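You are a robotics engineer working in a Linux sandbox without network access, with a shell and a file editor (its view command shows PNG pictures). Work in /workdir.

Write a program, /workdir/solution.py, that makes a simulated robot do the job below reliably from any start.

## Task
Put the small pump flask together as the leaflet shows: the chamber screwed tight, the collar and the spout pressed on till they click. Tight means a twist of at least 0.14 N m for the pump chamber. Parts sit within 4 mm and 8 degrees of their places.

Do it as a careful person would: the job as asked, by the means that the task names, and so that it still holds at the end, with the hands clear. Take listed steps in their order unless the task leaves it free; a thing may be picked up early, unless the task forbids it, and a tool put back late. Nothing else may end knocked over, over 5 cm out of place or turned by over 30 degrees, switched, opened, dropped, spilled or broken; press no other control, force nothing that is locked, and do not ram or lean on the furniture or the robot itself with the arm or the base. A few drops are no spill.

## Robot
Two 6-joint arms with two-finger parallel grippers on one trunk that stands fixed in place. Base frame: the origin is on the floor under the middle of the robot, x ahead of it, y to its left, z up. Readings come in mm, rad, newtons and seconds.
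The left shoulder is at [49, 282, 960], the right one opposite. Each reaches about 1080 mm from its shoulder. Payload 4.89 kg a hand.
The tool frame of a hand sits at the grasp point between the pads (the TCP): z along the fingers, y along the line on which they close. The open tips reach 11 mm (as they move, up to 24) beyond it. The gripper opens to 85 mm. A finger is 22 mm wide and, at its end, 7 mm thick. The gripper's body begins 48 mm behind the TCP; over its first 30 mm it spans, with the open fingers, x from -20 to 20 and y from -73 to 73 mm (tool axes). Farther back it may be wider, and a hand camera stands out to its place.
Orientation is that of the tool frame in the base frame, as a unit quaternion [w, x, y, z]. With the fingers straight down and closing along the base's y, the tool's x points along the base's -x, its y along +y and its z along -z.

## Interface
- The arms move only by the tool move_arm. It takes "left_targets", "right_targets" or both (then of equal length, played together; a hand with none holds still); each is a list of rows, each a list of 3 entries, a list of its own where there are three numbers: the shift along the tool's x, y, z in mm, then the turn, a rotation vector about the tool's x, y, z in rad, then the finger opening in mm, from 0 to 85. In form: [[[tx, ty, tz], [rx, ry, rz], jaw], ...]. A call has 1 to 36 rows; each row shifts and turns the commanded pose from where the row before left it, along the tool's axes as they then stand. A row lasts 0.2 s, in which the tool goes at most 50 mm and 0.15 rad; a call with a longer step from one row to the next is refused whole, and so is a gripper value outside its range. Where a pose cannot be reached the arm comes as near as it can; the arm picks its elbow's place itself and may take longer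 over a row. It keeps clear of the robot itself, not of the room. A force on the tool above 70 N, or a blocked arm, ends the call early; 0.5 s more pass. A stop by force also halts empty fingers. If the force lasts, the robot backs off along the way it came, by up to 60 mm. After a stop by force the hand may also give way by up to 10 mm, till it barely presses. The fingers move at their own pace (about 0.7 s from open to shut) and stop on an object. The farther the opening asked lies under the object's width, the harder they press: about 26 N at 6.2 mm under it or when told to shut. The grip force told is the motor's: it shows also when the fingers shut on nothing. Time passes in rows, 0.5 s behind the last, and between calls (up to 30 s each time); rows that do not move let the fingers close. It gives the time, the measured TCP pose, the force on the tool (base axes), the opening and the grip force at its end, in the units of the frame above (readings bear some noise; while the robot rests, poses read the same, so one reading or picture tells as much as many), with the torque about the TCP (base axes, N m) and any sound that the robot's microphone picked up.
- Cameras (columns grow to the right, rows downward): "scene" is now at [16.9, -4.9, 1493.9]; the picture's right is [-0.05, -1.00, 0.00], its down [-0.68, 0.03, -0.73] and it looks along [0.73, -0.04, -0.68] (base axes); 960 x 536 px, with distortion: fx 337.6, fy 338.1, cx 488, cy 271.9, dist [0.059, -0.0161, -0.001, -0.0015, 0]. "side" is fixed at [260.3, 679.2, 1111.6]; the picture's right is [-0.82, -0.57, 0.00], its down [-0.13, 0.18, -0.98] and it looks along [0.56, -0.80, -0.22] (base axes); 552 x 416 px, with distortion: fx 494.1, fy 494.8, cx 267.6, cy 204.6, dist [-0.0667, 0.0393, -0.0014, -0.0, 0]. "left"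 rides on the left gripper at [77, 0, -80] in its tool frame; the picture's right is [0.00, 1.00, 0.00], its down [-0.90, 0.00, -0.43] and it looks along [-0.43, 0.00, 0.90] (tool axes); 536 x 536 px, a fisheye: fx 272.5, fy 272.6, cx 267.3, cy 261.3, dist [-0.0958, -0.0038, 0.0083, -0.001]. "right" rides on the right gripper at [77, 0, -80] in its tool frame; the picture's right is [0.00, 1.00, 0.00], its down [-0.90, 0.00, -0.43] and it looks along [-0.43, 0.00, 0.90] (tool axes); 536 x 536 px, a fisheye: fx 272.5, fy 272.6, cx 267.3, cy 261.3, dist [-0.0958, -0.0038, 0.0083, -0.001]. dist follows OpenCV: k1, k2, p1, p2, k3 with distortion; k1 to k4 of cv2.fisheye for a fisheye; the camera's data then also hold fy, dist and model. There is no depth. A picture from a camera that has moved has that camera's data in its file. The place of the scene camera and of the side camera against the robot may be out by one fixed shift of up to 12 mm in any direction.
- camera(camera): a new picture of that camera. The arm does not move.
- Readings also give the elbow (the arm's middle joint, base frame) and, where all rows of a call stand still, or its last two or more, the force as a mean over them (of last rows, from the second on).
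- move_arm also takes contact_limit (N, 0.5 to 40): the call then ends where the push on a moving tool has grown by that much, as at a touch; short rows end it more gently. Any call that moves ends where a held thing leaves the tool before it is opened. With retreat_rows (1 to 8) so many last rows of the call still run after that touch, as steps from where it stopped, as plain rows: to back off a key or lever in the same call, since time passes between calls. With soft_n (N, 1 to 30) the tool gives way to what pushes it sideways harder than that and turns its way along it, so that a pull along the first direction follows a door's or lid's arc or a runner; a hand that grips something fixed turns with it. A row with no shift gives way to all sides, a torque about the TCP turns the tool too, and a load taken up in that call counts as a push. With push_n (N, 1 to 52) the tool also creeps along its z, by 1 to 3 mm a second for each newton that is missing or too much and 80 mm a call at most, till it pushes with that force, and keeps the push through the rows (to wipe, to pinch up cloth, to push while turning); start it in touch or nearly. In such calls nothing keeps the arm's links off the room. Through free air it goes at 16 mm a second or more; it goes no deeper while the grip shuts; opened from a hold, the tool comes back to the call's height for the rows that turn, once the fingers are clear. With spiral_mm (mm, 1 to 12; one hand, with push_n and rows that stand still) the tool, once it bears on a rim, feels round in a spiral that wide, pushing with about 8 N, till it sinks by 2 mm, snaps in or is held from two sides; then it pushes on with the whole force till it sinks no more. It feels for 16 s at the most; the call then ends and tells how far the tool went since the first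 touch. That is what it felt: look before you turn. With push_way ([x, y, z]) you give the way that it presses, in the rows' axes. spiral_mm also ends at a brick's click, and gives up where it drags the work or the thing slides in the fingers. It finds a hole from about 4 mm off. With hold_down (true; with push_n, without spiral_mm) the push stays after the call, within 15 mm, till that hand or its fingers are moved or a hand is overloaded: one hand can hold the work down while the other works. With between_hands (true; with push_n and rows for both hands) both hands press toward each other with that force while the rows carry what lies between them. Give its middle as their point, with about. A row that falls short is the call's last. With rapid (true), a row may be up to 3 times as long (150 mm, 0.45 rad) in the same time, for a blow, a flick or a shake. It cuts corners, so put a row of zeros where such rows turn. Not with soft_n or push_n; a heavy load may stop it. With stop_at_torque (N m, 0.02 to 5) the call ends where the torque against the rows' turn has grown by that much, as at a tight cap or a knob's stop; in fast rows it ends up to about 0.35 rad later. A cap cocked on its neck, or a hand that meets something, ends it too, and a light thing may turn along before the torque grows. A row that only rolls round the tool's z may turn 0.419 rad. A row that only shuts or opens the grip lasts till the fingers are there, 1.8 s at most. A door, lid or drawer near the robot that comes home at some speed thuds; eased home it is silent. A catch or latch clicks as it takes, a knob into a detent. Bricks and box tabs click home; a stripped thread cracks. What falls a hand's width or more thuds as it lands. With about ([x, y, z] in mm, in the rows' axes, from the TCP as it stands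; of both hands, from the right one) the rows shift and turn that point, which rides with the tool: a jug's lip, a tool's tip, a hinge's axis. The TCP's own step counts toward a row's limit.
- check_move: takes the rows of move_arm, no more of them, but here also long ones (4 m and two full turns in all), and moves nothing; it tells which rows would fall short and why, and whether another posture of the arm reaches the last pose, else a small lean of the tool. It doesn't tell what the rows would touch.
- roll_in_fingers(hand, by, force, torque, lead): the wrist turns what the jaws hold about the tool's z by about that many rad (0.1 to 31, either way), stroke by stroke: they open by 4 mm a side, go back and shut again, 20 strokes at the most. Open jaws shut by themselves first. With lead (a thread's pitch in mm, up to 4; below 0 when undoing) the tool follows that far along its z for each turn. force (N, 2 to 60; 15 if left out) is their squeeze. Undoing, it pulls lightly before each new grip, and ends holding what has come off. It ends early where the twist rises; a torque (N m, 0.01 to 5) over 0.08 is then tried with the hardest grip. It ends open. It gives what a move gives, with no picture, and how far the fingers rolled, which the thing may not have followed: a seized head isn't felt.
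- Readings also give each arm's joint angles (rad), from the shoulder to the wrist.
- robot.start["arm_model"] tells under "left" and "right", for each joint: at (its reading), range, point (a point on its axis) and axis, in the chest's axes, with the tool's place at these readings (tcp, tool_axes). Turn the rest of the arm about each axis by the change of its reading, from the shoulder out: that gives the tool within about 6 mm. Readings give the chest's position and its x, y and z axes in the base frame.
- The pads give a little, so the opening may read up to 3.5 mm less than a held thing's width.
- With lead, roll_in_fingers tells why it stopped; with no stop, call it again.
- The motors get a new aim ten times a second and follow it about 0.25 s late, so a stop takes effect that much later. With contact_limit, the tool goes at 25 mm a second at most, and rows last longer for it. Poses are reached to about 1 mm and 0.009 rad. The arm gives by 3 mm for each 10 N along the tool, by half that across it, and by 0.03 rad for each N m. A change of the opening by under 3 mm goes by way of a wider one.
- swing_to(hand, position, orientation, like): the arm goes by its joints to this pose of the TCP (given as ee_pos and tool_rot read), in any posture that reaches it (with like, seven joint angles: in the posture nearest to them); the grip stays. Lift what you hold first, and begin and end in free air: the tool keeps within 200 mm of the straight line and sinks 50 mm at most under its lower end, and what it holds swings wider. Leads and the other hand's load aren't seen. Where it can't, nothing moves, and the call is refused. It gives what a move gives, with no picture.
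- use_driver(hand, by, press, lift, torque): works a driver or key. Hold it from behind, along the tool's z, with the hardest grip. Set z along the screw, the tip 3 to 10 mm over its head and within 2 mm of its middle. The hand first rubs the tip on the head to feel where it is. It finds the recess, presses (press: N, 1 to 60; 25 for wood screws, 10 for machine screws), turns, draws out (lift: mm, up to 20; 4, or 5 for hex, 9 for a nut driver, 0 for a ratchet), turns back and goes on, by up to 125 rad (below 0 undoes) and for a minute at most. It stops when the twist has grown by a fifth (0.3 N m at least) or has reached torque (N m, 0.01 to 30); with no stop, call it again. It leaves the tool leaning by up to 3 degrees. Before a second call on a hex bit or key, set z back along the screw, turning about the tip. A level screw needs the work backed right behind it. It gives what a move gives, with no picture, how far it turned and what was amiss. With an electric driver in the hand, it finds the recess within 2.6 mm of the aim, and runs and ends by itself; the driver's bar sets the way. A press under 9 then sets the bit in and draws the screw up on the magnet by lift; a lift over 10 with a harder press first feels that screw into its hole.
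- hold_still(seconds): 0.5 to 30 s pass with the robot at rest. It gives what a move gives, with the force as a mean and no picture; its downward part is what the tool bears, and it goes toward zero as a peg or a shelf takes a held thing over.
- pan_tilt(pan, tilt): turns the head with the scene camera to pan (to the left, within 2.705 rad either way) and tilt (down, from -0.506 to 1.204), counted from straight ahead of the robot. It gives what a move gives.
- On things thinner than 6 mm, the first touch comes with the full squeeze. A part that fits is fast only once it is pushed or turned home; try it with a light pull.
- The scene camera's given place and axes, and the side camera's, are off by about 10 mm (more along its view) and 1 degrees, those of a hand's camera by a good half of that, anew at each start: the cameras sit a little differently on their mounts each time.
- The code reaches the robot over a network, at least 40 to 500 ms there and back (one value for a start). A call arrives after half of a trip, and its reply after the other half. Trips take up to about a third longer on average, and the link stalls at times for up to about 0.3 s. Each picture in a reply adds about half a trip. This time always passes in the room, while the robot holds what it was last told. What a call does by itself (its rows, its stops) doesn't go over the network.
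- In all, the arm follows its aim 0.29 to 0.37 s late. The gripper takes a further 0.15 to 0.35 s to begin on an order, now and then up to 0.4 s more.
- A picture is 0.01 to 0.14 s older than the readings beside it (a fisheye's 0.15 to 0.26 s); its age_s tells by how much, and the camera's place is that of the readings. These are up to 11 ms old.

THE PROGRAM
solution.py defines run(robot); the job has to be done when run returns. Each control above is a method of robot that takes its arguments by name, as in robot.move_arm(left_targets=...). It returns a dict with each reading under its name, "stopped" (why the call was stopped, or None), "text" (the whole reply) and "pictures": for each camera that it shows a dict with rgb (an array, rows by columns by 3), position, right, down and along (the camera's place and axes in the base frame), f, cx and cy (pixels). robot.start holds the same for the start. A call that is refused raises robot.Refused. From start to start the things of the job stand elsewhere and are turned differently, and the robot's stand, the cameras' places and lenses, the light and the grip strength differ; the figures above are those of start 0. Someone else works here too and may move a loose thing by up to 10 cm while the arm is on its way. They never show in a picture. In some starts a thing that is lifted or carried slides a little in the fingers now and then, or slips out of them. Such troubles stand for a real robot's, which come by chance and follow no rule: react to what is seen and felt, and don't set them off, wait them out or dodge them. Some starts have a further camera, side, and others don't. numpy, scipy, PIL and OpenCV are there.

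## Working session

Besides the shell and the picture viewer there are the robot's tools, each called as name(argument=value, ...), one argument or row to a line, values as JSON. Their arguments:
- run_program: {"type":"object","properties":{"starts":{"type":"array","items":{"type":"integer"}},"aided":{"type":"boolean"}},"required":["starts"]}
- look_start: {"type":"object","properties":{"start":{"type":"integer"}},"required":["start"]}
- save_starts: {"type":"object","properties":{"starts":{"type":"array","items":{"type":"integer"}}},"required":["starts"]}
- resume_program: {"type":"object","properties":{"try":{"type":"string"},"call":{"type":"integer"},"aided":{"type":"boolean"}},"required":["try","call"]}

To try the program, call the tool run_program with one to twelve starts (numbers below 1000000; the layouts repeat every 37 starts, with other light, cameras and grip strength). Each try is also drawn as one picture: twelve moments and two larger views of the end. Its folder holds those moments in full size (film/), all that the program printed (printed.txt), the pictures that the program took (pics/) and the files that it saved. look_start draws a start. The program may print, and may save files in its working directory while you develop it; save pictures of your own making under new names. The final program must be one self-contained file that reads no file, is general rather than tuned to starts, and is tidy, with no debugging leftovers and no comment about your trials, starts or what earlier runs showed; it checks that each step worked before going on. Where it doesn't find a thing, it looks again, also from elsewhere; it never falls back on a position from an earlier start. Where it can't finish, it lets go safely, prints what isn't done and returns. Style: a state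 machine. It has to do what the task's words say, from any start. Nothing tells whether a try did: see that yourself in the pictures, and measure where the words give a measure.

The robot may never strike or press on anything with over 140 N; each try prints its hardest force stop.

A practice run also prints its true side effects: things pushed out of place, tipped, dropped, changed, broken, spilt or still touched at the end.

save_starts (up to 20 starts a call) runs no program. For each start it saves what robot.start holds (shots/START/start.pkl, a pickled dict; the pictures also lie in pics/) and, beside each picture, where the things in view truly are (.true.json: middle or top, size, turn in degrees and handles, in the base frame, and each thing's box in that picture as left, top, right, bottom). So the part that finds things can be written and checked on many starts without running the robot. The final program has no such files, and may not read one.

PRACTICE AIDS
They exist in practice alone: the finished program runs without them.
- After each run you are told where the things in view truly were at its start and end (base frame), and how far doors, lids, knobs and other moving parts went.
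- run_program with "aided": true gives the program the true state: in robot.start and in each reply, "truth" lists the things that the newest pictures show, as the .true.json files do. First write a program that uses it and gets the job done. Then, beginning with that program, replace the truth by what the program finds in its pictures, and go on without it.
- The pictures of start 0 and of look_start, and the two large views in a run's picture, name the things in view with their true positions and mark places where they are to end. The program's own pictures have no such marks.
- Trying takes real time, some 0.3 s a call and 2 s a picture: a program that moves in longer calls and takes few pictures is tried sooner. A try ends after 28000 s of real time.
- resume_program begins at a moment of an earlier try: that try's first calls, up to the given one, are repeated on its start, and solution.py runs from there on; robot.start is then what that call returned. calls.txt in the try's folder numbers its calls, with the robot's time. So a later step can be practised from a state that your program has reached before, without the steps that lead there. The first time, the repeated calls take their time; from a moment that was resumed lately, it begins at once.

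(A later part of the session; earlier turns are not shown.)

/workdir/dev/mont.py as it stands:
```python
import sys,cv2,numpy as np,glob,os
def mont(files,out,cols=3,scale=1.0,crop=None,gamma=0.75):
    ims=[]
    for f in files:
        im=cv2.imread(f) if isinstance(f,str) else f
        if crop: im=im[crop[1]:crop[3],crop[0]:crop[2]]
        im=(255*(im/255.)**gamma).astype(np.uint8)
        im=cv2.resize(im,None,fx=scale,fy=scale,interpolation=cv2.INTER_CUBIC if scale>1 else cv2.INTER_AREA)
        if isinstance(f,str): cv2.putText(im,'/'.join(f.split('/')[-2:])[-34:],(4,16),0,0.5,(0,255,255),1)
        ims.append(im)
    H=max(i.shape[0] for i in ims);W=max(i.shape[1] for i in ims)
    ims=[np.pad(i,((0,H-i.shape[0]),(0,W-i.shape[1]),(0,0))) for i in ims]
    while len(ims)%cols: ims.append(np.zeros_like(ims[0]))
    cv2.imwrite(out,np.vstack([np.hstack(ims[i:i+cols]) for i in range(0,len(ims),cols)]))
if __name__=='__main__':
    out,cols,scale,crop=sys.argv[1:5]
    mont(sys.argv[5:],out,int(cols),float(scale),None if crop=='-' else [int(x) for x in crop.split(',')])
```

```bash
cd /workdir; ls; ls src dev; wc -l src/*; cat src/a_head.py src/b_shapes.py
```

```text
dev
pics
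runs
shots
solution.py
src
start0
v
dev:
aided13.py
base.py
base2.py
e1.py
e10.py
e11.py
e12.py
e2.py
e3.py
e4.py
e5.py
e6.py
e7.py
e8.py
e9.py
geo.py
lib.py
mont.py
mounts.pkl
mounts012.pkl
v1.py

src:
a_head.py
b_shapes.py
c_see.py
d_find.py
   47 src/a_head.py
  120 src/b_shapes.py
  130 src/c_see.py
  139 src/d_find.py
  436 total
"""Puts the small pump flask together, part by part, in the order of its leaflet.

The things are found by matching their outlines in the pictures of the hand cameras, which
are first calibrated on the things themselves. Lengths are in mm and angles in degrees.
"""
import math
from dataclasses import dataclass, field

import cv2
import numpy as np
from scipy.optimize import least_squares
from scipy.spatial.transform import Rotation

UP = np.array([0.0, 0.0, 1.0])
TABLE_X, TABLE_Y, TABLE_Z = (640.0, 1010.0), (-290.0, 390.0), 740.0
HOLDER_LIFT = {"siphon": 14.0, "valve": 7.0}
MOUNT_SPREAD = np.array([6.0, 6.0, 6.0, 0.5, 0.5, 0.5])
CAMERA_ON_TOOL = np.array([77.0, 0.0, -80.0])
CAMERA_AXES = np.array([[0.0, -0.9023, -0.4311], [1.0, 0.0, 0.0], [0.0, -0.4311, 0.9023]])


def spin(yaw):
    return Rotation.from_euler("z", yaw, degrees=True).as_matrix()


def heading(yaw):
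    return spin(yaw)[:, 0]


def bearing(vector):
    return math.degrees(math.atan2(vector[1], vector[0]))


def wrap(angle):
    return (angle + 180.0) % 360.0 - 180.0


def turned(vector):
    """The rotation matrix of a rotation vector in degrees."""
    return cv2.Rodrigues(np.radians(np.asarray(vector, float)))[0]


def tip_reach(opening):
    """How far the finger tips stand out beyond the TCP at this opening."""
    return 11.0 + 0.93 * (math.sqrt(57.15 ** 2 - (opening / 2 - 4.9) ** 2) - 43.0)


# --------------------------------------------------------------------------------------
# Shapes, each about the middle of its foot

@dataclass
class Shape:
    tubes: list = field(default_factory=list)   # inner radius, outer radius, bottom, top, x
    rims: list = field(default_factory=list)    # radius, height, x: circles that show as edges
    boxes: list = field(default_factory=list)   # two opposite corners
    tint: tuple = None                          # weights of red, green and blue that bring it out

    @property
    def height(self):
        return max(tube[3] for tube in self.tubes)

    @property
    def radius(self):
        return max(tube[1] for tube in self.tubes)

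    def hides(self, points, eye):
        """Which of the points this shape covers, seen from the eye (all in its own axes)."""
        ray = eye - points + 1e-9
        hidden = np.zeros(len(points), bool)
        for inner, outer, bottom, top, x in self.tubes:
            start, flat = points[:, :2] - (x, 0), ray[:, :2]
            ends = (np.array([[bottom + 0.6], [top - 0.6]]) - points[:, 2]) / ray[:, 2]
            first, last = np.clip(ends.min(0), 0, 1), np.clip(ends.max(0), 0, 1)
            closest = np.clip(-(start * flat).sum(1) / (flat * flat).sum(1), first, last)
            near, *far = (np.linalg.norm(start + t[:, None] * flat, axis=1) for t in (closest, first, last))
            hidden |= (last > first) & (near < outer - 0.6) & (np.maximum(*far) > inner + 0.6 * (inner > 0))
        for low, high in self.boxes:
            one, other = (np.add(low, 0.6) - points) / ray, (np.add(high, -0.6) - points) / ray
            hidden |= np.minimum(one, other).max(1).clip(0) < np.maximum(one, other).min(1).clip(None, 1)
        return hidden

    def outline(self, eye, spacing):
        """Points on the edges that the eye sees, and the edges' directions there."""
        points, along, lines = [], [], []
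        for radius, height, x in self.rims:
            count = max(12, int(2 * math.pi * radius / spacing))
            angle = np.arange(count) * 2 * math.pi / count
            cos, sin, zero = np.cos(angle), np.sin(angle), np.zeros(count)
            points.append(np.stack([x + radius * cos, radius * sin, zero + height], 1))
            along.append(np.stack([-sin, cos, zero], 1))
        for _, outer, bottom, top, x in self.tubes:
            distance = math.hypot(eye[0] - x, eye[1])
            for side in (-1, 1) if distance > 1.5 * outer and top - bottom > 6 else ():
                angle = math.atan2(eye[1], eye[0] - x) + side * math.acos(outer / distance)
                at = (x + outer * math.cos(angle), outer * math.sin(angle))
                lines.append(((*at, bottom), (*at, top)))
        for (x0, y0, z0), (x1, y1, z1) in self.boxes:
            lines += [((x0, y, z), (x1, y, z)) for y in (y0, y1) for z in (z0, z1)]
            lines += [((x1, y0, z), (x1, y1, z)) for z in (z0, z1)]
        for start, end in lines:
            step = np.subtract(end, start)
            length = np.linalg.norm(step)
            share = (np.arange(math.ceil(length / spacing)) + 0.5) / math.ceil(length / spacing)
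            points.append(start + share[:, None] * step)
            along.append(np.tile(step / length, (len(share), 1)))
        points, along = np.vstack(points), np.vstack(along)
        ray = eye - points
        crosswise = np.linalg.norm(np.cross(ray, along), axis=1) / np.linalg.norm(ray, axis=1)
        keep = ~self.hides(points, eye) & (crosswise > 0.35)
        return points[keep], along[keep]


def round_shape(tubes, rims, tint=None):
    return Shape([(*tube, 0) for tube in tubes], [(*rim, 0) for rim in rims], tint=tint)


SHAPES = {
    "flask": round_shape([(0, 55.2, 0, 121), (0, 55.8, 121, 134), (0, 52, 134, 140), (19, 24.5, 140, 154)],
                         [(56, 1), (55.2, 17), (55.3, 121), (52.3, 140), (24.5, 154), (19, 154)]),
    "gasket": round_shape([(15, 18.8, 1, 10), (15, 24, 10, 14)], [(24, 14), (15, 13.7), (24, 10.3), (18.8, 1)]),
    "siphon": round_shape([(0, 3.5, 0, 128), (0, 21, 128, 132), (3, 8, 132, 146)],
                          [(21, 132), (21, 128), (8, 146), (3, 146), (8, 132.5)]),
    "chamber": round_shape([(25.5, 29, 0, 49), (8.5, 26, 20, 23)], [(29, 49), (25.5, 49), (29.2, 0.6), (8.5, 23)]),
    "valve": round_shape([(0, 2.4, 0, 9.5), (0, 6.8, 9.5, 19)], [(6.8, 19), (6.8, 9.5)], tint=(-2, 5, -3)),
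    "spring": round_shape([(11.8, 11.8, 2, 34)], [(10.8, 35), (11.8, 2.8)]),
    "bellows": round_shape([(14, 22.2, 36, 40), (14, 24, 3, 36)], [(22.2, 40.2), (14, 40), (24.5, 3)]),
    "plunger": round_shape([(0, 23.8, 4, 7.5), (0, 20, 7.5, 22)],
                           [(17.8, 24.4), (23.8, 7.8), (23.9, 4.2), (20, 7.5)], tint=(1.5, -3, 1.5)),
    "collar": round_shape([(20.6, 29, 18, 22), (26, 29, 0, 18)], [(29, 22), (20.6, 21.6), (29.2, 0.4)]),
    "spout": Shape([(0, 10.5, 1, 21, 0), (0, 6.3, 1, 13, 44)], [(10, 22, 0), (10.5, 1.5, 0), (6.3, 1.5, 44)],
                   [((4, -9, 13), (50.7, 9, 21.2))]),
    "peg": round_shape([(0, 4.5, 0, 11)], [(3.5, 11.7), (4.5, 1)]),
}


@dataclass
class Thing:
    """A shape at a place; its axes are the columns of a matrix."""
    shape: Shape
    place: np.ndarray
    axes: np.ndarray = field(default_factory=lambda: np.eye(3))

    def own(self, points):
        return (points - self.place) @ self.axes

    def hides(self, points, eye):
        return self.shape.hides(self.own(points), self.own(eye))

    def outline(self, eye, spacing):
        points, along = self.shape.outline(self.own(eye), spacing)
        return self.place + points @ self.axes.T, along @ self.axes.T

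    def moved(self, shift, turn=(0, 0, 0), pivot=None):
        pivot, rotation = self.place if pivot is None else pivot, turned(turn)
        return Thing(self.shape, pivot + shift + rotation @ (self.place - pivot), rotation @ self.axes)


def gripper_boxes(opening):
    """The gripper's body, links and fingers as boxes in the tool's axes."""
    inside, tip = opening / 2, tip_reach(opening)
    boxes = [((-21, -max(55, inside + 31), -78), (21, max(55, inside + 31), -46))]
    for x, width, front in ((11.5, 8.5, tip + 0.5), (11.5, 15, tip - 16), (16, 32, tip - 36)):
        boxes += [((-x, inside, -48), (x, inside + width, front)),
                  ((-x, -inside - width, -48), (x, -inside, front))]
    return boxes
```

```bash
cd /workdir; cat src/c_see.py src/d_find.py
```

```text
# --------------------------------------------------------------------------------------
# Seeing

class View:
    """A picture of a hand camera. The mount says how the camera truly sits on the hand."""
    DIRECTIONS = 12

    def __init__(self, picture, tcp, opening, mount):
        self.lens = picture
        self.image = cv2.GaussianBlur(picture["rgb"].astype(np.float32), (0, 0), 0.7)
        stated = np.array([picture["right"], picture["down"], picture["along"]]).T
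        self.tcp, self.tool_axes = np.array(tcp, float), Rotation.from_matrix(stated @ CAMERA_AXES.T).as_matrix()
        self.edge_maps, self.tints = None, {}
        self.set_mount(mount)
        self.free = self.free_pixels(opening)

    def free_pixels(self, opening):
        """The part of the fisheye's circle that the gripper does not cover."""
        height, width = self.image.shape[:2]
        free = cv2.circle(np.zeros((height, width), np.uint8), (width // 2, height // 2), width // 2 - 12, 1, -1)
        for low, high in gripper_boxes(opening):
            grid = np.stack(np.meshgrid(*np.linspace(low, high, 4).T), -1).reshape(-1, 3)
            pixels = self.project(self.tcp + grid @ self.tool_axes.T)
            cv2.fillConvexPoly(free, cv2.convexHull(np.rint(pixels).astype(np.int32)), 0)
        return free

    def set_mount(self, mount):
        axes = self.tool_axes @ CAMERA_AXES
        self.eye = self.tcp + self.tool_axes @ CAMERA_ON_TOOL + axes @ mount[:3]
        self.axes = axes @ turned(mount[3:])

    def project(self, points):
        x, y, z = np.moveaxis((points - self.eye.astype(points.dtype)) @ self.axes.astype(points.dtype), -1, 0)
        radius = np.sqrt(x * x + y * y) + 1e-6
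        angle = np.arctan2(radius, z)
        lens, square = self.lens, angle * angle
        k1, k2, k3, k4 = map(float, lens["dist"])
        scale = angle * (1 + square * (k1 + square * (k2 + square * (k3 + square * k4)))) / radius
        return np.stack([lens["cx"] + lens["f"] * scale * x, lens["cy"] + lens["fy"] * scale * y], -1)

    def pixel_index(self, points):
        """Where the points lie in the flattened picture."""
        height, width = self.image.shape[:2]
        pixel = (self.project(points) + 0.5).astype(np.int32)
        return pixel[..., 1].clip(0, height - 1) * width + pixel[..., 0].clip(0, width - 1)

    def sees(self, points, others=()):
        seen = self.free.ravel()[self.pixel_index(points)] > 0
        for thing in others:
            seen &= ~thing.hides(points, self.eye)
        return seen

    def normals(self, points, along):
        step = self.project(points + 0.1 * along) - self.project(points)
        return step[:, ::-1] * (1, -1) / np.linalg.norm(step, axis=1, keepdims=True)

    def edges_of(self, thing, others=(), pixels=3.0):
        """The visible points on a thing's edges, and the edges' normals in the picture."""
        spacing = pixels * np.linalg.norm(thing.place - self.eye) / self.lens["f"]
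        points, along = thing.outline(self.eye, spacing)
        seen = self.sees(points, others)
        return points[seen], self.normals(points[seen], along[seen])

    def match(self, points, normals, tint=None):
        """For each point, how clearly an edge with that normal passes through it, plus its tint."""
        if self.edge_maps is None:
            tone = 100 * np.log(self.image + 25)
            across, down = (cv2.Sobel(tone, cv2.CV_32F, *order) / 8 for order in ((1, 0), (0, 1)))
            xx, xy, yy = ((a * b).sum(2).ravel() for a, b in ((across, across), (across, down), (down, down)))
            turns = [heading(180 * k / self.DIRECTIONS).tolist() for k in range(self.DIRECTIONS)]
            steep = np.sqrt([np.abs(c * c * xx + 2 * c * s * xy + s * s * yy) for c, s, _ in turns])
            self.edge_maps = (steep - 1.5 * np.roll(steep, self.DIRECTIONS // 2, 0)).clip(0) / (steep + 4)
        index = self.pixel_index(points)
        direction = np.rint(np.arctan2(normals[:, 1], normals[:, 0]) * self.DIRECTIONS / math.pi).astype(int)
        merit = self.edge_maps[direction % self.DIRECTIONS, index]
        if tint and tint not in self.tints:
            self.tints[tint] = (self.image @ np.float32(tint) / (self.image.sum(2) + 40)).clip(0, 0.4).ravel()
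        return merit + self.tints[tint][index] if tint else merit

    def nearest_edges(self, points, normals, reach):
        """Where each point's edge lies along its normal, in pixels, and how clear it is (0 to 1)."""
        pixels = self.project(points)
        offsets = np.arange(-reach - 1, reach + 1.01, 0.5)
        across = (pixels[:, None] + offsets[:, None] * normals[:, None]).astype(np.float32)
        line = cv2.remap(self.image, across[..., 0], across[..., 1], cv2.INTER_CUBIC)
        steep = np.linalg.norm(line[:, 2:] - line[:, :-2], axis=2)
        before, here, after = steep[:, :-2], steep[:, 1:-1], steep[:, 2:]
        merit = here * (here >= before) * (here > after) * np.exp(-(offsets[2:-2] / reach) ** 2)
        best = np.arange(len(points)), merit.argmax(1)
        bend = np.minimum(before[best] - 2 * here[best] + after[best], -1e-6)
        offset = offsets[2:-2][best[1]] + np.clip(0.25 * (before[best] - after[best]) / bend, -0.5, 0.5)
        floor = 0.06 * (line.mean((1, 2)) + 25)
        return (pixels * normals).sum(1) + offset, (merit[best] > 0) * here[best] / (here[best] + floor)


def adjust(scene, start, spread, reaches=(3.0, 2.0, 1.5)):
    """Changes some numbers till the edges of a scene lie on those of the pictures.

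    scene(numbers) gives (view, thing, things in front) for every sighting. The spread says how
    far each number may lie from zero. Returns the numbers and the share of edges that agree.
    """
    numbers, spread = np.array(start, float), np.array(spread, float)
    agreement = 0.0
    for reach in reaches:
        targets = []
        for view, thing, others in scene(numbers):
            points, normals = view.edges_of(thing, others)
            found = view.nearest_edges(points, normals, reach) if len(points) else (np.zeros(0), np.zeros(0))
            targets.append((thing.own(points), normals, *found))
        clarity = np.concatenate([target[3] for target in targets])
        if len(clarity) < 12:
            return numbers, 0.0

        def misses(trial):
            return np.concatenate([(view.project(thing.place + points @ thing.axes.T) * normals).sum(1) - edge
                                   for (view, thing, _), (points, normals, edge, _) in zip(scene(trial), targets)])

        miss = misses(numbers)
        slope = np.array([misses(numbers + 0.01 * unit) - miss for unit in np.eye(len(numbers))]).T / 0.01
        change = np.zeros(len(numbers))
        for _ in range(6):
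            weight = clarity ** 2 / (1 + ((miss + slope @ change) / (0.35 * reach)) ** 2) ** 2
            change = -np.linalg.solve(slope.T @ (weight[:, None] * slope) + np.diag(spread ** -2),
                                      slope.T @ (weight * miss) + numbers * spread ** -2)
        numbers = numbers + change
        agreement = np.mean(clarity * np.exp(-(miss + slope @ change) ** 2))
    scene(numbers)
    return numbers, agreement


def sweep(view, thing, shifts, others=(), tile=80.0):
    """How well the picture shows the thing after each of many shifts; nan where it can't tell."""
    shape = thing.shape
    tops = thing.place + shape.height * thing.axes[:, 2] + shifts
    seen = view.sees(tops, others) & (np.linalg.norm(tops - view.eye, axis=1) < 450)
    tiles = np.floor((shifts - shifts.min(0)) / tile) @ (1e4, 1e2, 1)
    scores = np.full(len(shifts), np.nan)
    for number in np.unique(tiles[seen]):
        chosen = seen & (tiles == number)
        middle = shifts[chosen].mean(0)
        points, along = thing.moved(middle).outline(view.eye, max(2.5, shape.radius / 4))
        free = view.sees(points, others)
        if free.mean() > 0.4:
            points, along = points[free], along[free]
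            placed = np.float32(points - middle) + np.float32(shifts[chosen, None])
            scores[chosen] = view.match(placed, view.normals(points, along), shape.tint).mean(1)
    return scores


def consensus(scores):
    """The mean over the views that can tell, lowered where those are few."""
    scores = np.array(scores)
    return np.nansum(scores, 0) / (np.isfinite(scores).sum(0) + 0.3)


def grid(x_range, y_range, step):
    x, y = np.meshgrid(np.arange(*x_range, step), np.arange(*y_range, step), indexing="ij")
    return np.stack([x, y, np.zeros_like(x)], -1)


def standing(name, yaw=0.0):
    """A thing as it stands on the table or in its holder, at the origin's x and y."""
    return Thing(SHAPES[name], UP * (TABLE_Z + HOLDER_LIFT.get(name, 0)), spin(yaw))


def fit_upright(views, thing, others=(), yaw=False, height=False, reaches=(3.0, 2.0, 1.5)):
    """Refines where an upright thing stands; returns it and the share of its edges that agree."""
    def placed(numbers):
        return thing.moved(numbers[:3], (0, 0, numbers[3]))

    numbers, agreement = adjust(lambda numbers: [(view, placed(numbers), others) for view in views],
                                np.zeros(4), (5, 5, 5 if height else 1e-3, 10 if yaw else 1e-3), reaches)
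    return placed(numbers), agreement


def rough_mount(views):
    """A first value of the camera's mount, from where the plainest parts show in each view."""
    places = grid(TABLE_X, TABLE_Y, 3.0)
    shifts, tracks = places.reshape(-1, 3), []
    free = np.ones(places.shape[:2])
    disc = cv2.getStructuringElement(cv2.MORPH_ELLIPSE, (11, 11))
    for name in ("plunger", "valve", "gasket", "bellows", "chamber", "collar"):
        thing = standing(name)
        maps = [sweep(view, thing, shifts).reshape(free.shape) for view in views]
        loose = [np.where(np.isnan(scores), np.nan, cv2.dilate(np.nan_to_num(scores), disc)) for scores in maps]
        total = consensus(loose) * free
        if total.max() < 0.3:
            continue
        away = np.linalg.norm(places - shifts[total.argmax()], axis=2)
        free[away < 45] = 0
        track = []
        for view, scores in zip(views, maps):
            scores = np.nan_to_num(scores) * (away < 30)
            if scores.max() > 0.3:
                best = thing.moved(shifts[scores.argmax()])
                top = fit_upright([view], best)[0].place + UP * thing.shape.height
                track.append((view, view.axes.T @ (top - view.eye), top[2]))
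        if len(track) > 1:
            tracks.append(track)

    def scatter(mount):
        misses = [mount / MOUNT_SPREAD]
        for track in tracks:
            spots = []
            for view, ray, height in track:
                view.set_mount(mount)
                ray = view.axes @ ray
                spots.append((view.eye + ray * (height - view.eye[2]) / ray[2])[:2])
            misses += [one - other for i, one in enumerate(spots) for other in spots[:i]]
        return np.concatenate(misses)

    mount = least_squares(scatter, np.zeros(6), loss="soft_l1").x
    return least_squares(scatter, mount, loss="cauchy").x


def fine_mount(views, things, mount):
    """The camera's mount and the things' places, such that all views agree on them."""
    flask = [things["flask"]] if "flask" in things else []
    sightings = [(view, name) for view in views for name, thing in things.items()
                 if name not in ("spring", "spout") and np.linalg.norm(thing.place - view.eye) < 400]
    names = sorted({name for _, name in sightings})

    def placed(numbers):
        return {name: things[name].moved((*shift, 0)) for name, shift in zip(names, numbers[6:].reshape(-1, 2))}

    def scene(numbers):
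        for view in views:
            view.set_mount(numbers[:6])
        now = placed(numbers)
        return [(view, now[name], [] if name == "flask" else flask) for view, name in sightings]

    numbers, agreement = adjust(scene, [*mount, *[0, 0] * len(names)], [*MOUNT_SPREAD, *[5, 5] * len(names)],
                                (4.0, 3.0, 2.0, 1.5, 1.5))
    return numbers[:6], placed(numbers), agreement


def footprint(thing):
    """Upright cylinders (middle, radius, top) that hold a thing."""
    cylinders = []
    for _, radius, bottom, top, x in thing.shape.tubes:
        ends = thing.place + np.linspace((x, 0, bottom), (x, 0, top), 5) @ thing.axes.T
        lean = math.sqrt(max(0.0, 1 - thing.axes[2, 2] ** 2))
        cylinders += [(end[:2], radius, end[2] + lean * radius) for end in (ends if lean > 0.2 else ends[-1:])]
    for (x0, y0, _), (x1, y1, top) in thing.shape.boxes:
        for middle in thing.place + np.linspace((x0 + y1, 0, top), (x1 - y1, 0, top), 4) @ thing.axes.T:
            cylinders.append((middle[:2], y1, middle[2]))
    return cylinders


def search(views, name, known, x_range=None, y_range=None, step=2.5):
    """The best place for a thing, clear of the known ones; returns it and its score."""
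    shifts = grid(x_range or TABLE_X, y_range or TABLE_Y, step).reshape(-1, 3)
    for thing in known.values():
        for middle, radius, _ in footprint(thing):
            shifts = shifts[np.linalg.norm(shifts[:, :2] - middle, axis=1) > radius + SHAPES[name].radius - 4]
    tall = [thing for thing in known.values() if thing.shape.height > 35]
    thing = standing(name)
    if name == "spout":
        socket = Thing(round_shape([(0, 10.5, 0, 22)], [(10, 22), (10.5, 1.5)]), thing.place)
        rank = np.argsort(-consensus([sweep(view, socket, shifts, tall) for view in views]))
        shifts = shifts[rank[:len(rank) // 40 + 50]]
    best = 0.0, thing
    for yaw in range(0, 360, 10) if name == "spout" else (0,):
        thing = standing(name, yaw)
        scores = consensus([sweep(view, thing, shifts, tall) for view in views])
        best = max(best, (scores.max(), thing.moved(shifts[scores.argmax()])), key=lambda entry: entry[0])
    return fit_upright(views, best[1], tall, yaw=name == "spout")[0], best[0]
```

```bash
cd /workdir; cat dev/lib.py dev/e12.py; cat dev/base2.py
```

```text
import glob, pickle, sys, os, time
for f in ('a_head', 'b_shapes', 'c_see', 'd_find'):
    if os.path.exists(f'/workdir/src/{f}.py'): exec(compile(open(f'/workdir/src/{f}.py').read(), f, 'exec'))
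np.set_printoptions(precision=2, suppress=True, linewidth=200)
from mont import mont
def load(f): return pickle.load(open(f, 'rb'))
def view_of(f, mount=np.zeros(6)):
    p = load(f); v = View(p, p['readings'][p['hand'] + '_ee_pos'], p['readings'][p['hand'] + '_gripper_width'], mount); v.name = f; v.truth = p.get('truth'); v.hand = p['hand']; return v
def true_thing(tr, n):
    t = tr[n]; P = np.array([*t['centre'][:2], t['foot_top_z'][0]], float); yaw = 0
    if n == 'flask': P -= 18.5 * heading(t['yaw']); yaw = t['yaw'] - 90
    if n == 'spout': yaw = t['yaw'] - 90; P -= 20.5 * heading(yaw)
    return Thing(SHAPES[n], P, spin(yaw))
def draw(v, things, zoom=2.5, size=150, at=None, others=()):
    c = v.project(things[0].place + things[0].axes[:, 2] * things[0].shape.tubes[-1][3] * 0.8) if at is None else at
    x0, y0 = c - size / 2
    M = np.array([[zoom, 0, -zoom * x0], [0, zoom, -zoom * y0]])
    im = cv2.warpAffine(np.ascontiguousarray(v.lens['rgb'][:, :, ::-1]), M, (int(size * zoom),) * 2, flags=cv2.INTER_CUBIC)
    im = (255 * (im / 255.) ** 0.7).astype(np.uint8)
    for t in things:
        P, N = v.edges_of(t, [o for o in [*things, *others] if o is not t], 4)
        for p in v.project(P): cv2.circle(im, tuple(np.rint((p - (x0, y0)) * zoom * 16).astype(int).tolist()), 14, (0, 255, 0), -1, cv2.LINE_AA, 4)
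    cv2.putText(im, v.name[-28:-4], (3, 12), 0, 0.4, (0, 255, 255)); return im
from lib import *
M = pickle.load(open('dev/mounts.pkl', 'rb'))
for s in map(int, sys.argv[1:]):
    V = [view_of(f) for f in sorted(glob.glob(f'runs/012_start{s}/*_survey.pkl')) if not f.endswith(('02_survey.pkl', '07_survey.pkl'))]
    t0 = time.time(); m = {}; H = {h: [v for v in V if v.hand == h] for h in ('left', 'right')}
    for h in H:
        m[h] = rough_mount(H[h])
        for v in H[h]: v.set_mount(m[h])
    t1 = time.time(); known = {}; out = []; tr = V[-1].truth
    for n in ('flask', 'plunger', 'valve', 'siphon', 'gasket', 'bellows', 'chamber', 'collar', 'spout', 'spring'):
        known[n], sc = search(V, n, known); e = np.linalg.norm(known[n].place - true_thing(tr, n).place); out.append('%s %.2f %.1f' % (n[:4], sc, e))
    t2 = time.time(); print(s, ' | '.join(out), 'yaw %.0f' % wrap(bearing(known['spout'].axes[:, 0]) - bearing(true_thing(tr, 'spout').axes[:, 0])), '%.0fs %.0fs' % (t1 - t0, t2 - t1))
    for h in H:
        f, T, a = fine_mount(H[h], known, m[h]); print('    ', h, 'rough-fine', m[h] - f, 'fine-ref', f - M.get((s, h), f), '%.2f' % a, flush=True)
import math, json, pickle
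import numpy as np, cv2
from scipy.spatial.transform import Rotation as Rot
np.set_printoptions(precision=2, suppress=True, linewidth=200)
DOWN = Rot.from_quat([0, 1, 0, 0])
UP = np.array([0, 0, 1.])
BASE = {'left': np.array([60, 420.]), 'right': np.array([60, -420.])}
def rot_of(q): return Rot.from_quat([q[1], q[2], q[3], q[0]])
def ori(yaw=0, pitch=0, roll=0):
    return Rot.from_euler('z', yaw, degrees=True) * Rot.from_euler('y', -pitch, degrees=True) * Rot.from_euler('x', roll, degrees=True) * DOWN
def tip(w): return 11 + 0.93 * (math.sqrt(57.15 ** 2 - (w / 2 - 4.9) ** 2) - 43)
def azim(h, p): return math.degrees(math.atan2(p[1] - BASE[h][1], p[0] - BASE[h][0]))

class Bot:
    def __init__(s, robot):
        s.robot = robot; s.r = dict(robot.start); s.n = 0
        s.truth = {}
        s.take(robot.start)
        s.jaw = {h: min(85, s.r[h + '_gripper_width']) for h in BASE}
        s.cp = {h: s.pos(h) for h in BASE}; s.cR = {h: s.rot(h) for h in BASE}
    def take(s, r):
        s.r.update(r); s.last = r
        for x in r.get('truth') or []: s.truth[x['name'].split()[-1]] = x
        return r
    def pos(s, h): return np.array(s.r[h + '_ee_pos'], float)
    def rot(s, h): return rot_of(s.r[h + '_tool_rot'])
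    def sync(s, h): s.cp[h], s.cR[h] = s.pos(h), s.rot(h)
    def path(s, h, poses, what='', **kw):
        while poses:
            rows = []; p0, R0 = s.cp[h], s.cR[h]
            for p, R in poses[:36]:
                rows.append([R0.inv().apply(p - p0).tolist(), (R0.inv() * R).as_rotvec().tolist(), float(s.jaw[h])]); p0, R0 = p, R
            poses = poses[36:]
            r = s.take(s.robot.move_arm(**{h + '_targets': rows}, **kw))
            s.cp[h], s.cR[h] = p0, R0
            s.log(h, what)
            if r['stopped'] or any('reach' in k for k in r) or 'push_n' in kw or 'soft_n' in kw:
                s.sync(h); break
        return r
    def go(s, h, p, R=None, jaw=None, step=40, rest=0, turn=0.14, **kw):
        if jaw is not None: s.jaw[h] = jaw
        p = np.array(p, float); p0, R0 = s.cp[h], s.cR[h]; R = R0 if R is None else R
        w = (R0.inv() * R).as_rotvec()
        n = max(1, math.ceil(np.linalg.norm(p - p0) / step), math.ceil(np.linalg.norm(w) / turn))
        return s.path(h, [(p0 + (p - p0) * k / n, R0 * Rot.from_rotvec(w * k / n)) for k in range(1, n + 1)] + [(p, R)] * rest, 'go %s' % p, **kw)
    def by(s, h, d, **kw): return s.go(h, s.cp[h] + d, **kw)
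    def grip(s, h, w): s.jaw[h] = w; return s.path(h, [(s.cp[h], s.cR[h])] * 3, 'grip %s' % w)
    def log(s, h, what=''):
        r = s.r
        extra = {k: v for k, v in s.last.items() if k not in s.robot.start and k not in('truth',) and 'stopped' not in k and 'joints allow' not in k and 'mean force' not in k}
        print(f"[{r['clock']:.1f}] {h} {what} -> {r[h+'_ee_pos']} F {s.last.get(h+'_mean force', r[h+'_ft_force'])} T {r[h+'_torque']} w {r[h+'_gripper_width']} g {r[h+'_grip_force']} {(s.last.get('stopped') or '')[:75]} {extra or ''}")
    def snap(s, cam, name=None):
        r = s.take(s.robot.camera(camera=cam)); p = r['pictures'][cam]
        if name:
            s.n += 1; name = '%02d_%s' % (s.n, name)
            cv2.imwrite(name + '.png', p['rgb'][:, :, ::-1])
            pickle.dump(dict(p, hand=cam, truth=dict(s.truth), readings={k: v for k, v in s.r.items() if k not in ('pictures', 'arm_model')}), open(name + '.pkl', 'wb'))
        return p
    def tell(s, *ns):
        for n in ns:
            t = s.truth[n]; print('   TRUE', n, t['centre'], 'yaw', t['yaw'], 'tilt', t['tilt'], t['foot_top_z'], {k: v for k, v in t.items() if k not in ('name', 'centre', 'yaw', 'tilt', 'foot_top_z', 'size')})
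    def axis(s):
        t = s.truth['flask']; a = math.radians(t['yaw'])
        return np.array([t['centre'][0] - 18.5 * math.cos(a), t['centre'][1] - 18.5 * math.sin(a), 0])

PARTS = {  # hand, width, tip height over the part's foot, height
 'gasket': ('left', 48, 8.5, 14), 'siphon': ('left', 16, 134, 146), 'chamber': ('left', 58, 29, 49), 'valve': ('left', 14, 12, 19),
 'spring': ('right', 24, 23, 35), 'bellows': ('right', 49, 28, 40), 'plunger': ('right', 40, 12, 24), 'collar': ('right', 58, 8, 22)}
def pick(b, n, pitch=20):
    h, w, bite, H = PARTS[n]
    t = b.truth[n]; P = np.array([*t['centre'][:2], t['foot_top_z'][0]])
    R = ori(azim(h, P), pitch)
    tcp = P + UP * (bite + 4) - R.apply([0, 0, tip(w) - 4])
    b.go(h, [*b.cp[h][:2], 1010]); b.go(h, [*tcp[:2], 1010], R, jaw=85)
    b.go(h, tcp + UP * 55, rest=2); b.snap(h, n + '_look')
    P2 = np.array([*b.truth[n]['centre'][:2], P[2]]); tcp += P2 - P
    b.go(h, tcp + UP * 30, jaw=min(85, w + 20)); b.go(h, tcp, step=4, contact_limit=5)
    b.grip(h, 0); b.snap(h, n + '_held'); b.tell(n)
    off = b.rot(h).inv().apply(P2 - b.pos(h))
    b.by(h, UP * 15, step=3); b.by(h, UP * 45, step=10)
    b.go(h, [*b.cp[h][:2], 1000 + bite])
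    return h, off
def place(b, n, h, off, entry, seat, pitch=20, release=True):
    A = b.axis(); R = ori(azim(h, A), pitch)
    at = lambda z: A + UP * z - R.apply(off)
    b.go(h, [*at(0)[:2], b.cp[h][2]], R); b.go(h, at(entry + 15), step=15); b.go(h, at(entry + 4), step=2, rest=2)
    b.snap(h, n + '_over'); b.tell(n, 'flask')
    b.go(h, at(entry - 4), step=1, contact_limit=4)
    if not b.last['stopped'] and entry - seat > 30: b.go(h, at(seat + 22), step=5, contact_limit=4)
    if not b.last['stopped']: b.go(h, at(seat - 3), step=1, contact_limit=4)
    print('   foot at', b.pos(h) + b.rot(h).apply(off))
    b.snap(h, n + '_in'); b.tell(n, 'flask')
    if release:
        b.grip(h, min(85, PARTS[n][1] + 8)); b.by(h, UP * 45, step=8, rest=1); b.snap(h, n + '_done'); b.tell(n, 'flask')
def turn(b, h, C, deg, n, dz=0, **kw):
    p0, R0 = b.cp[h], b.cR[h]; poses = []
    for k in range(1, n + 1):
        Q = Rot.from_euler('z', deg * k / n, degrees=True)
        poses.append((C + Q.apply(p0 - C) + UP * dz * k / n, Q * R0))
    return b.path(h, poses, 'turn %s' % deg, **kw)
def give(R, F):
    return R.apply(R.inv().apply(F) * [0.15, 0.15, 0.3])
def twist(b, h, C):
    F = np.array(b.last.get(h + '_mean force', b.r[h + '_ft_force']))
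    return b.r[h + '_torque'][2] + np.cross((b.pos(h) - C) / 1000, F)[2]
def yaw_of(R):
    y = R.apply([0, 1, 0]); return math.degrees(math.atan2(-y[0], y[1]))
def screw(b, h):
    C = b.axis()
    b.grip(h, 66); turn(b, h, C, 55, 7)
    for s in range(12):
        b.grip(h, 50); b.by(h, -UP * 4, step=4)
        turn(b, h, C, -110, 14 if s < 6 else 22, dz=-0.92, stop_at_torque=0.2)
        if b.last['stopped']:
            for k in range(6):
                turn(b, h, C, -4, 1); b.take(b.robot.hold_still(seconds=0.5)); T = twist(b, h, C); print('   twist', T)
                if T > 0.3: break
            b.grip(h, 68); break
        b.jaw[h] = 66; b.by(h, UP * 4, rest=2)
        turn(b, h, C, 110, 14)
    b.by(h, UP * 50, rest=1); b.snap(h, 'chamber_done'); b.tell('chamber', 'flask')
```

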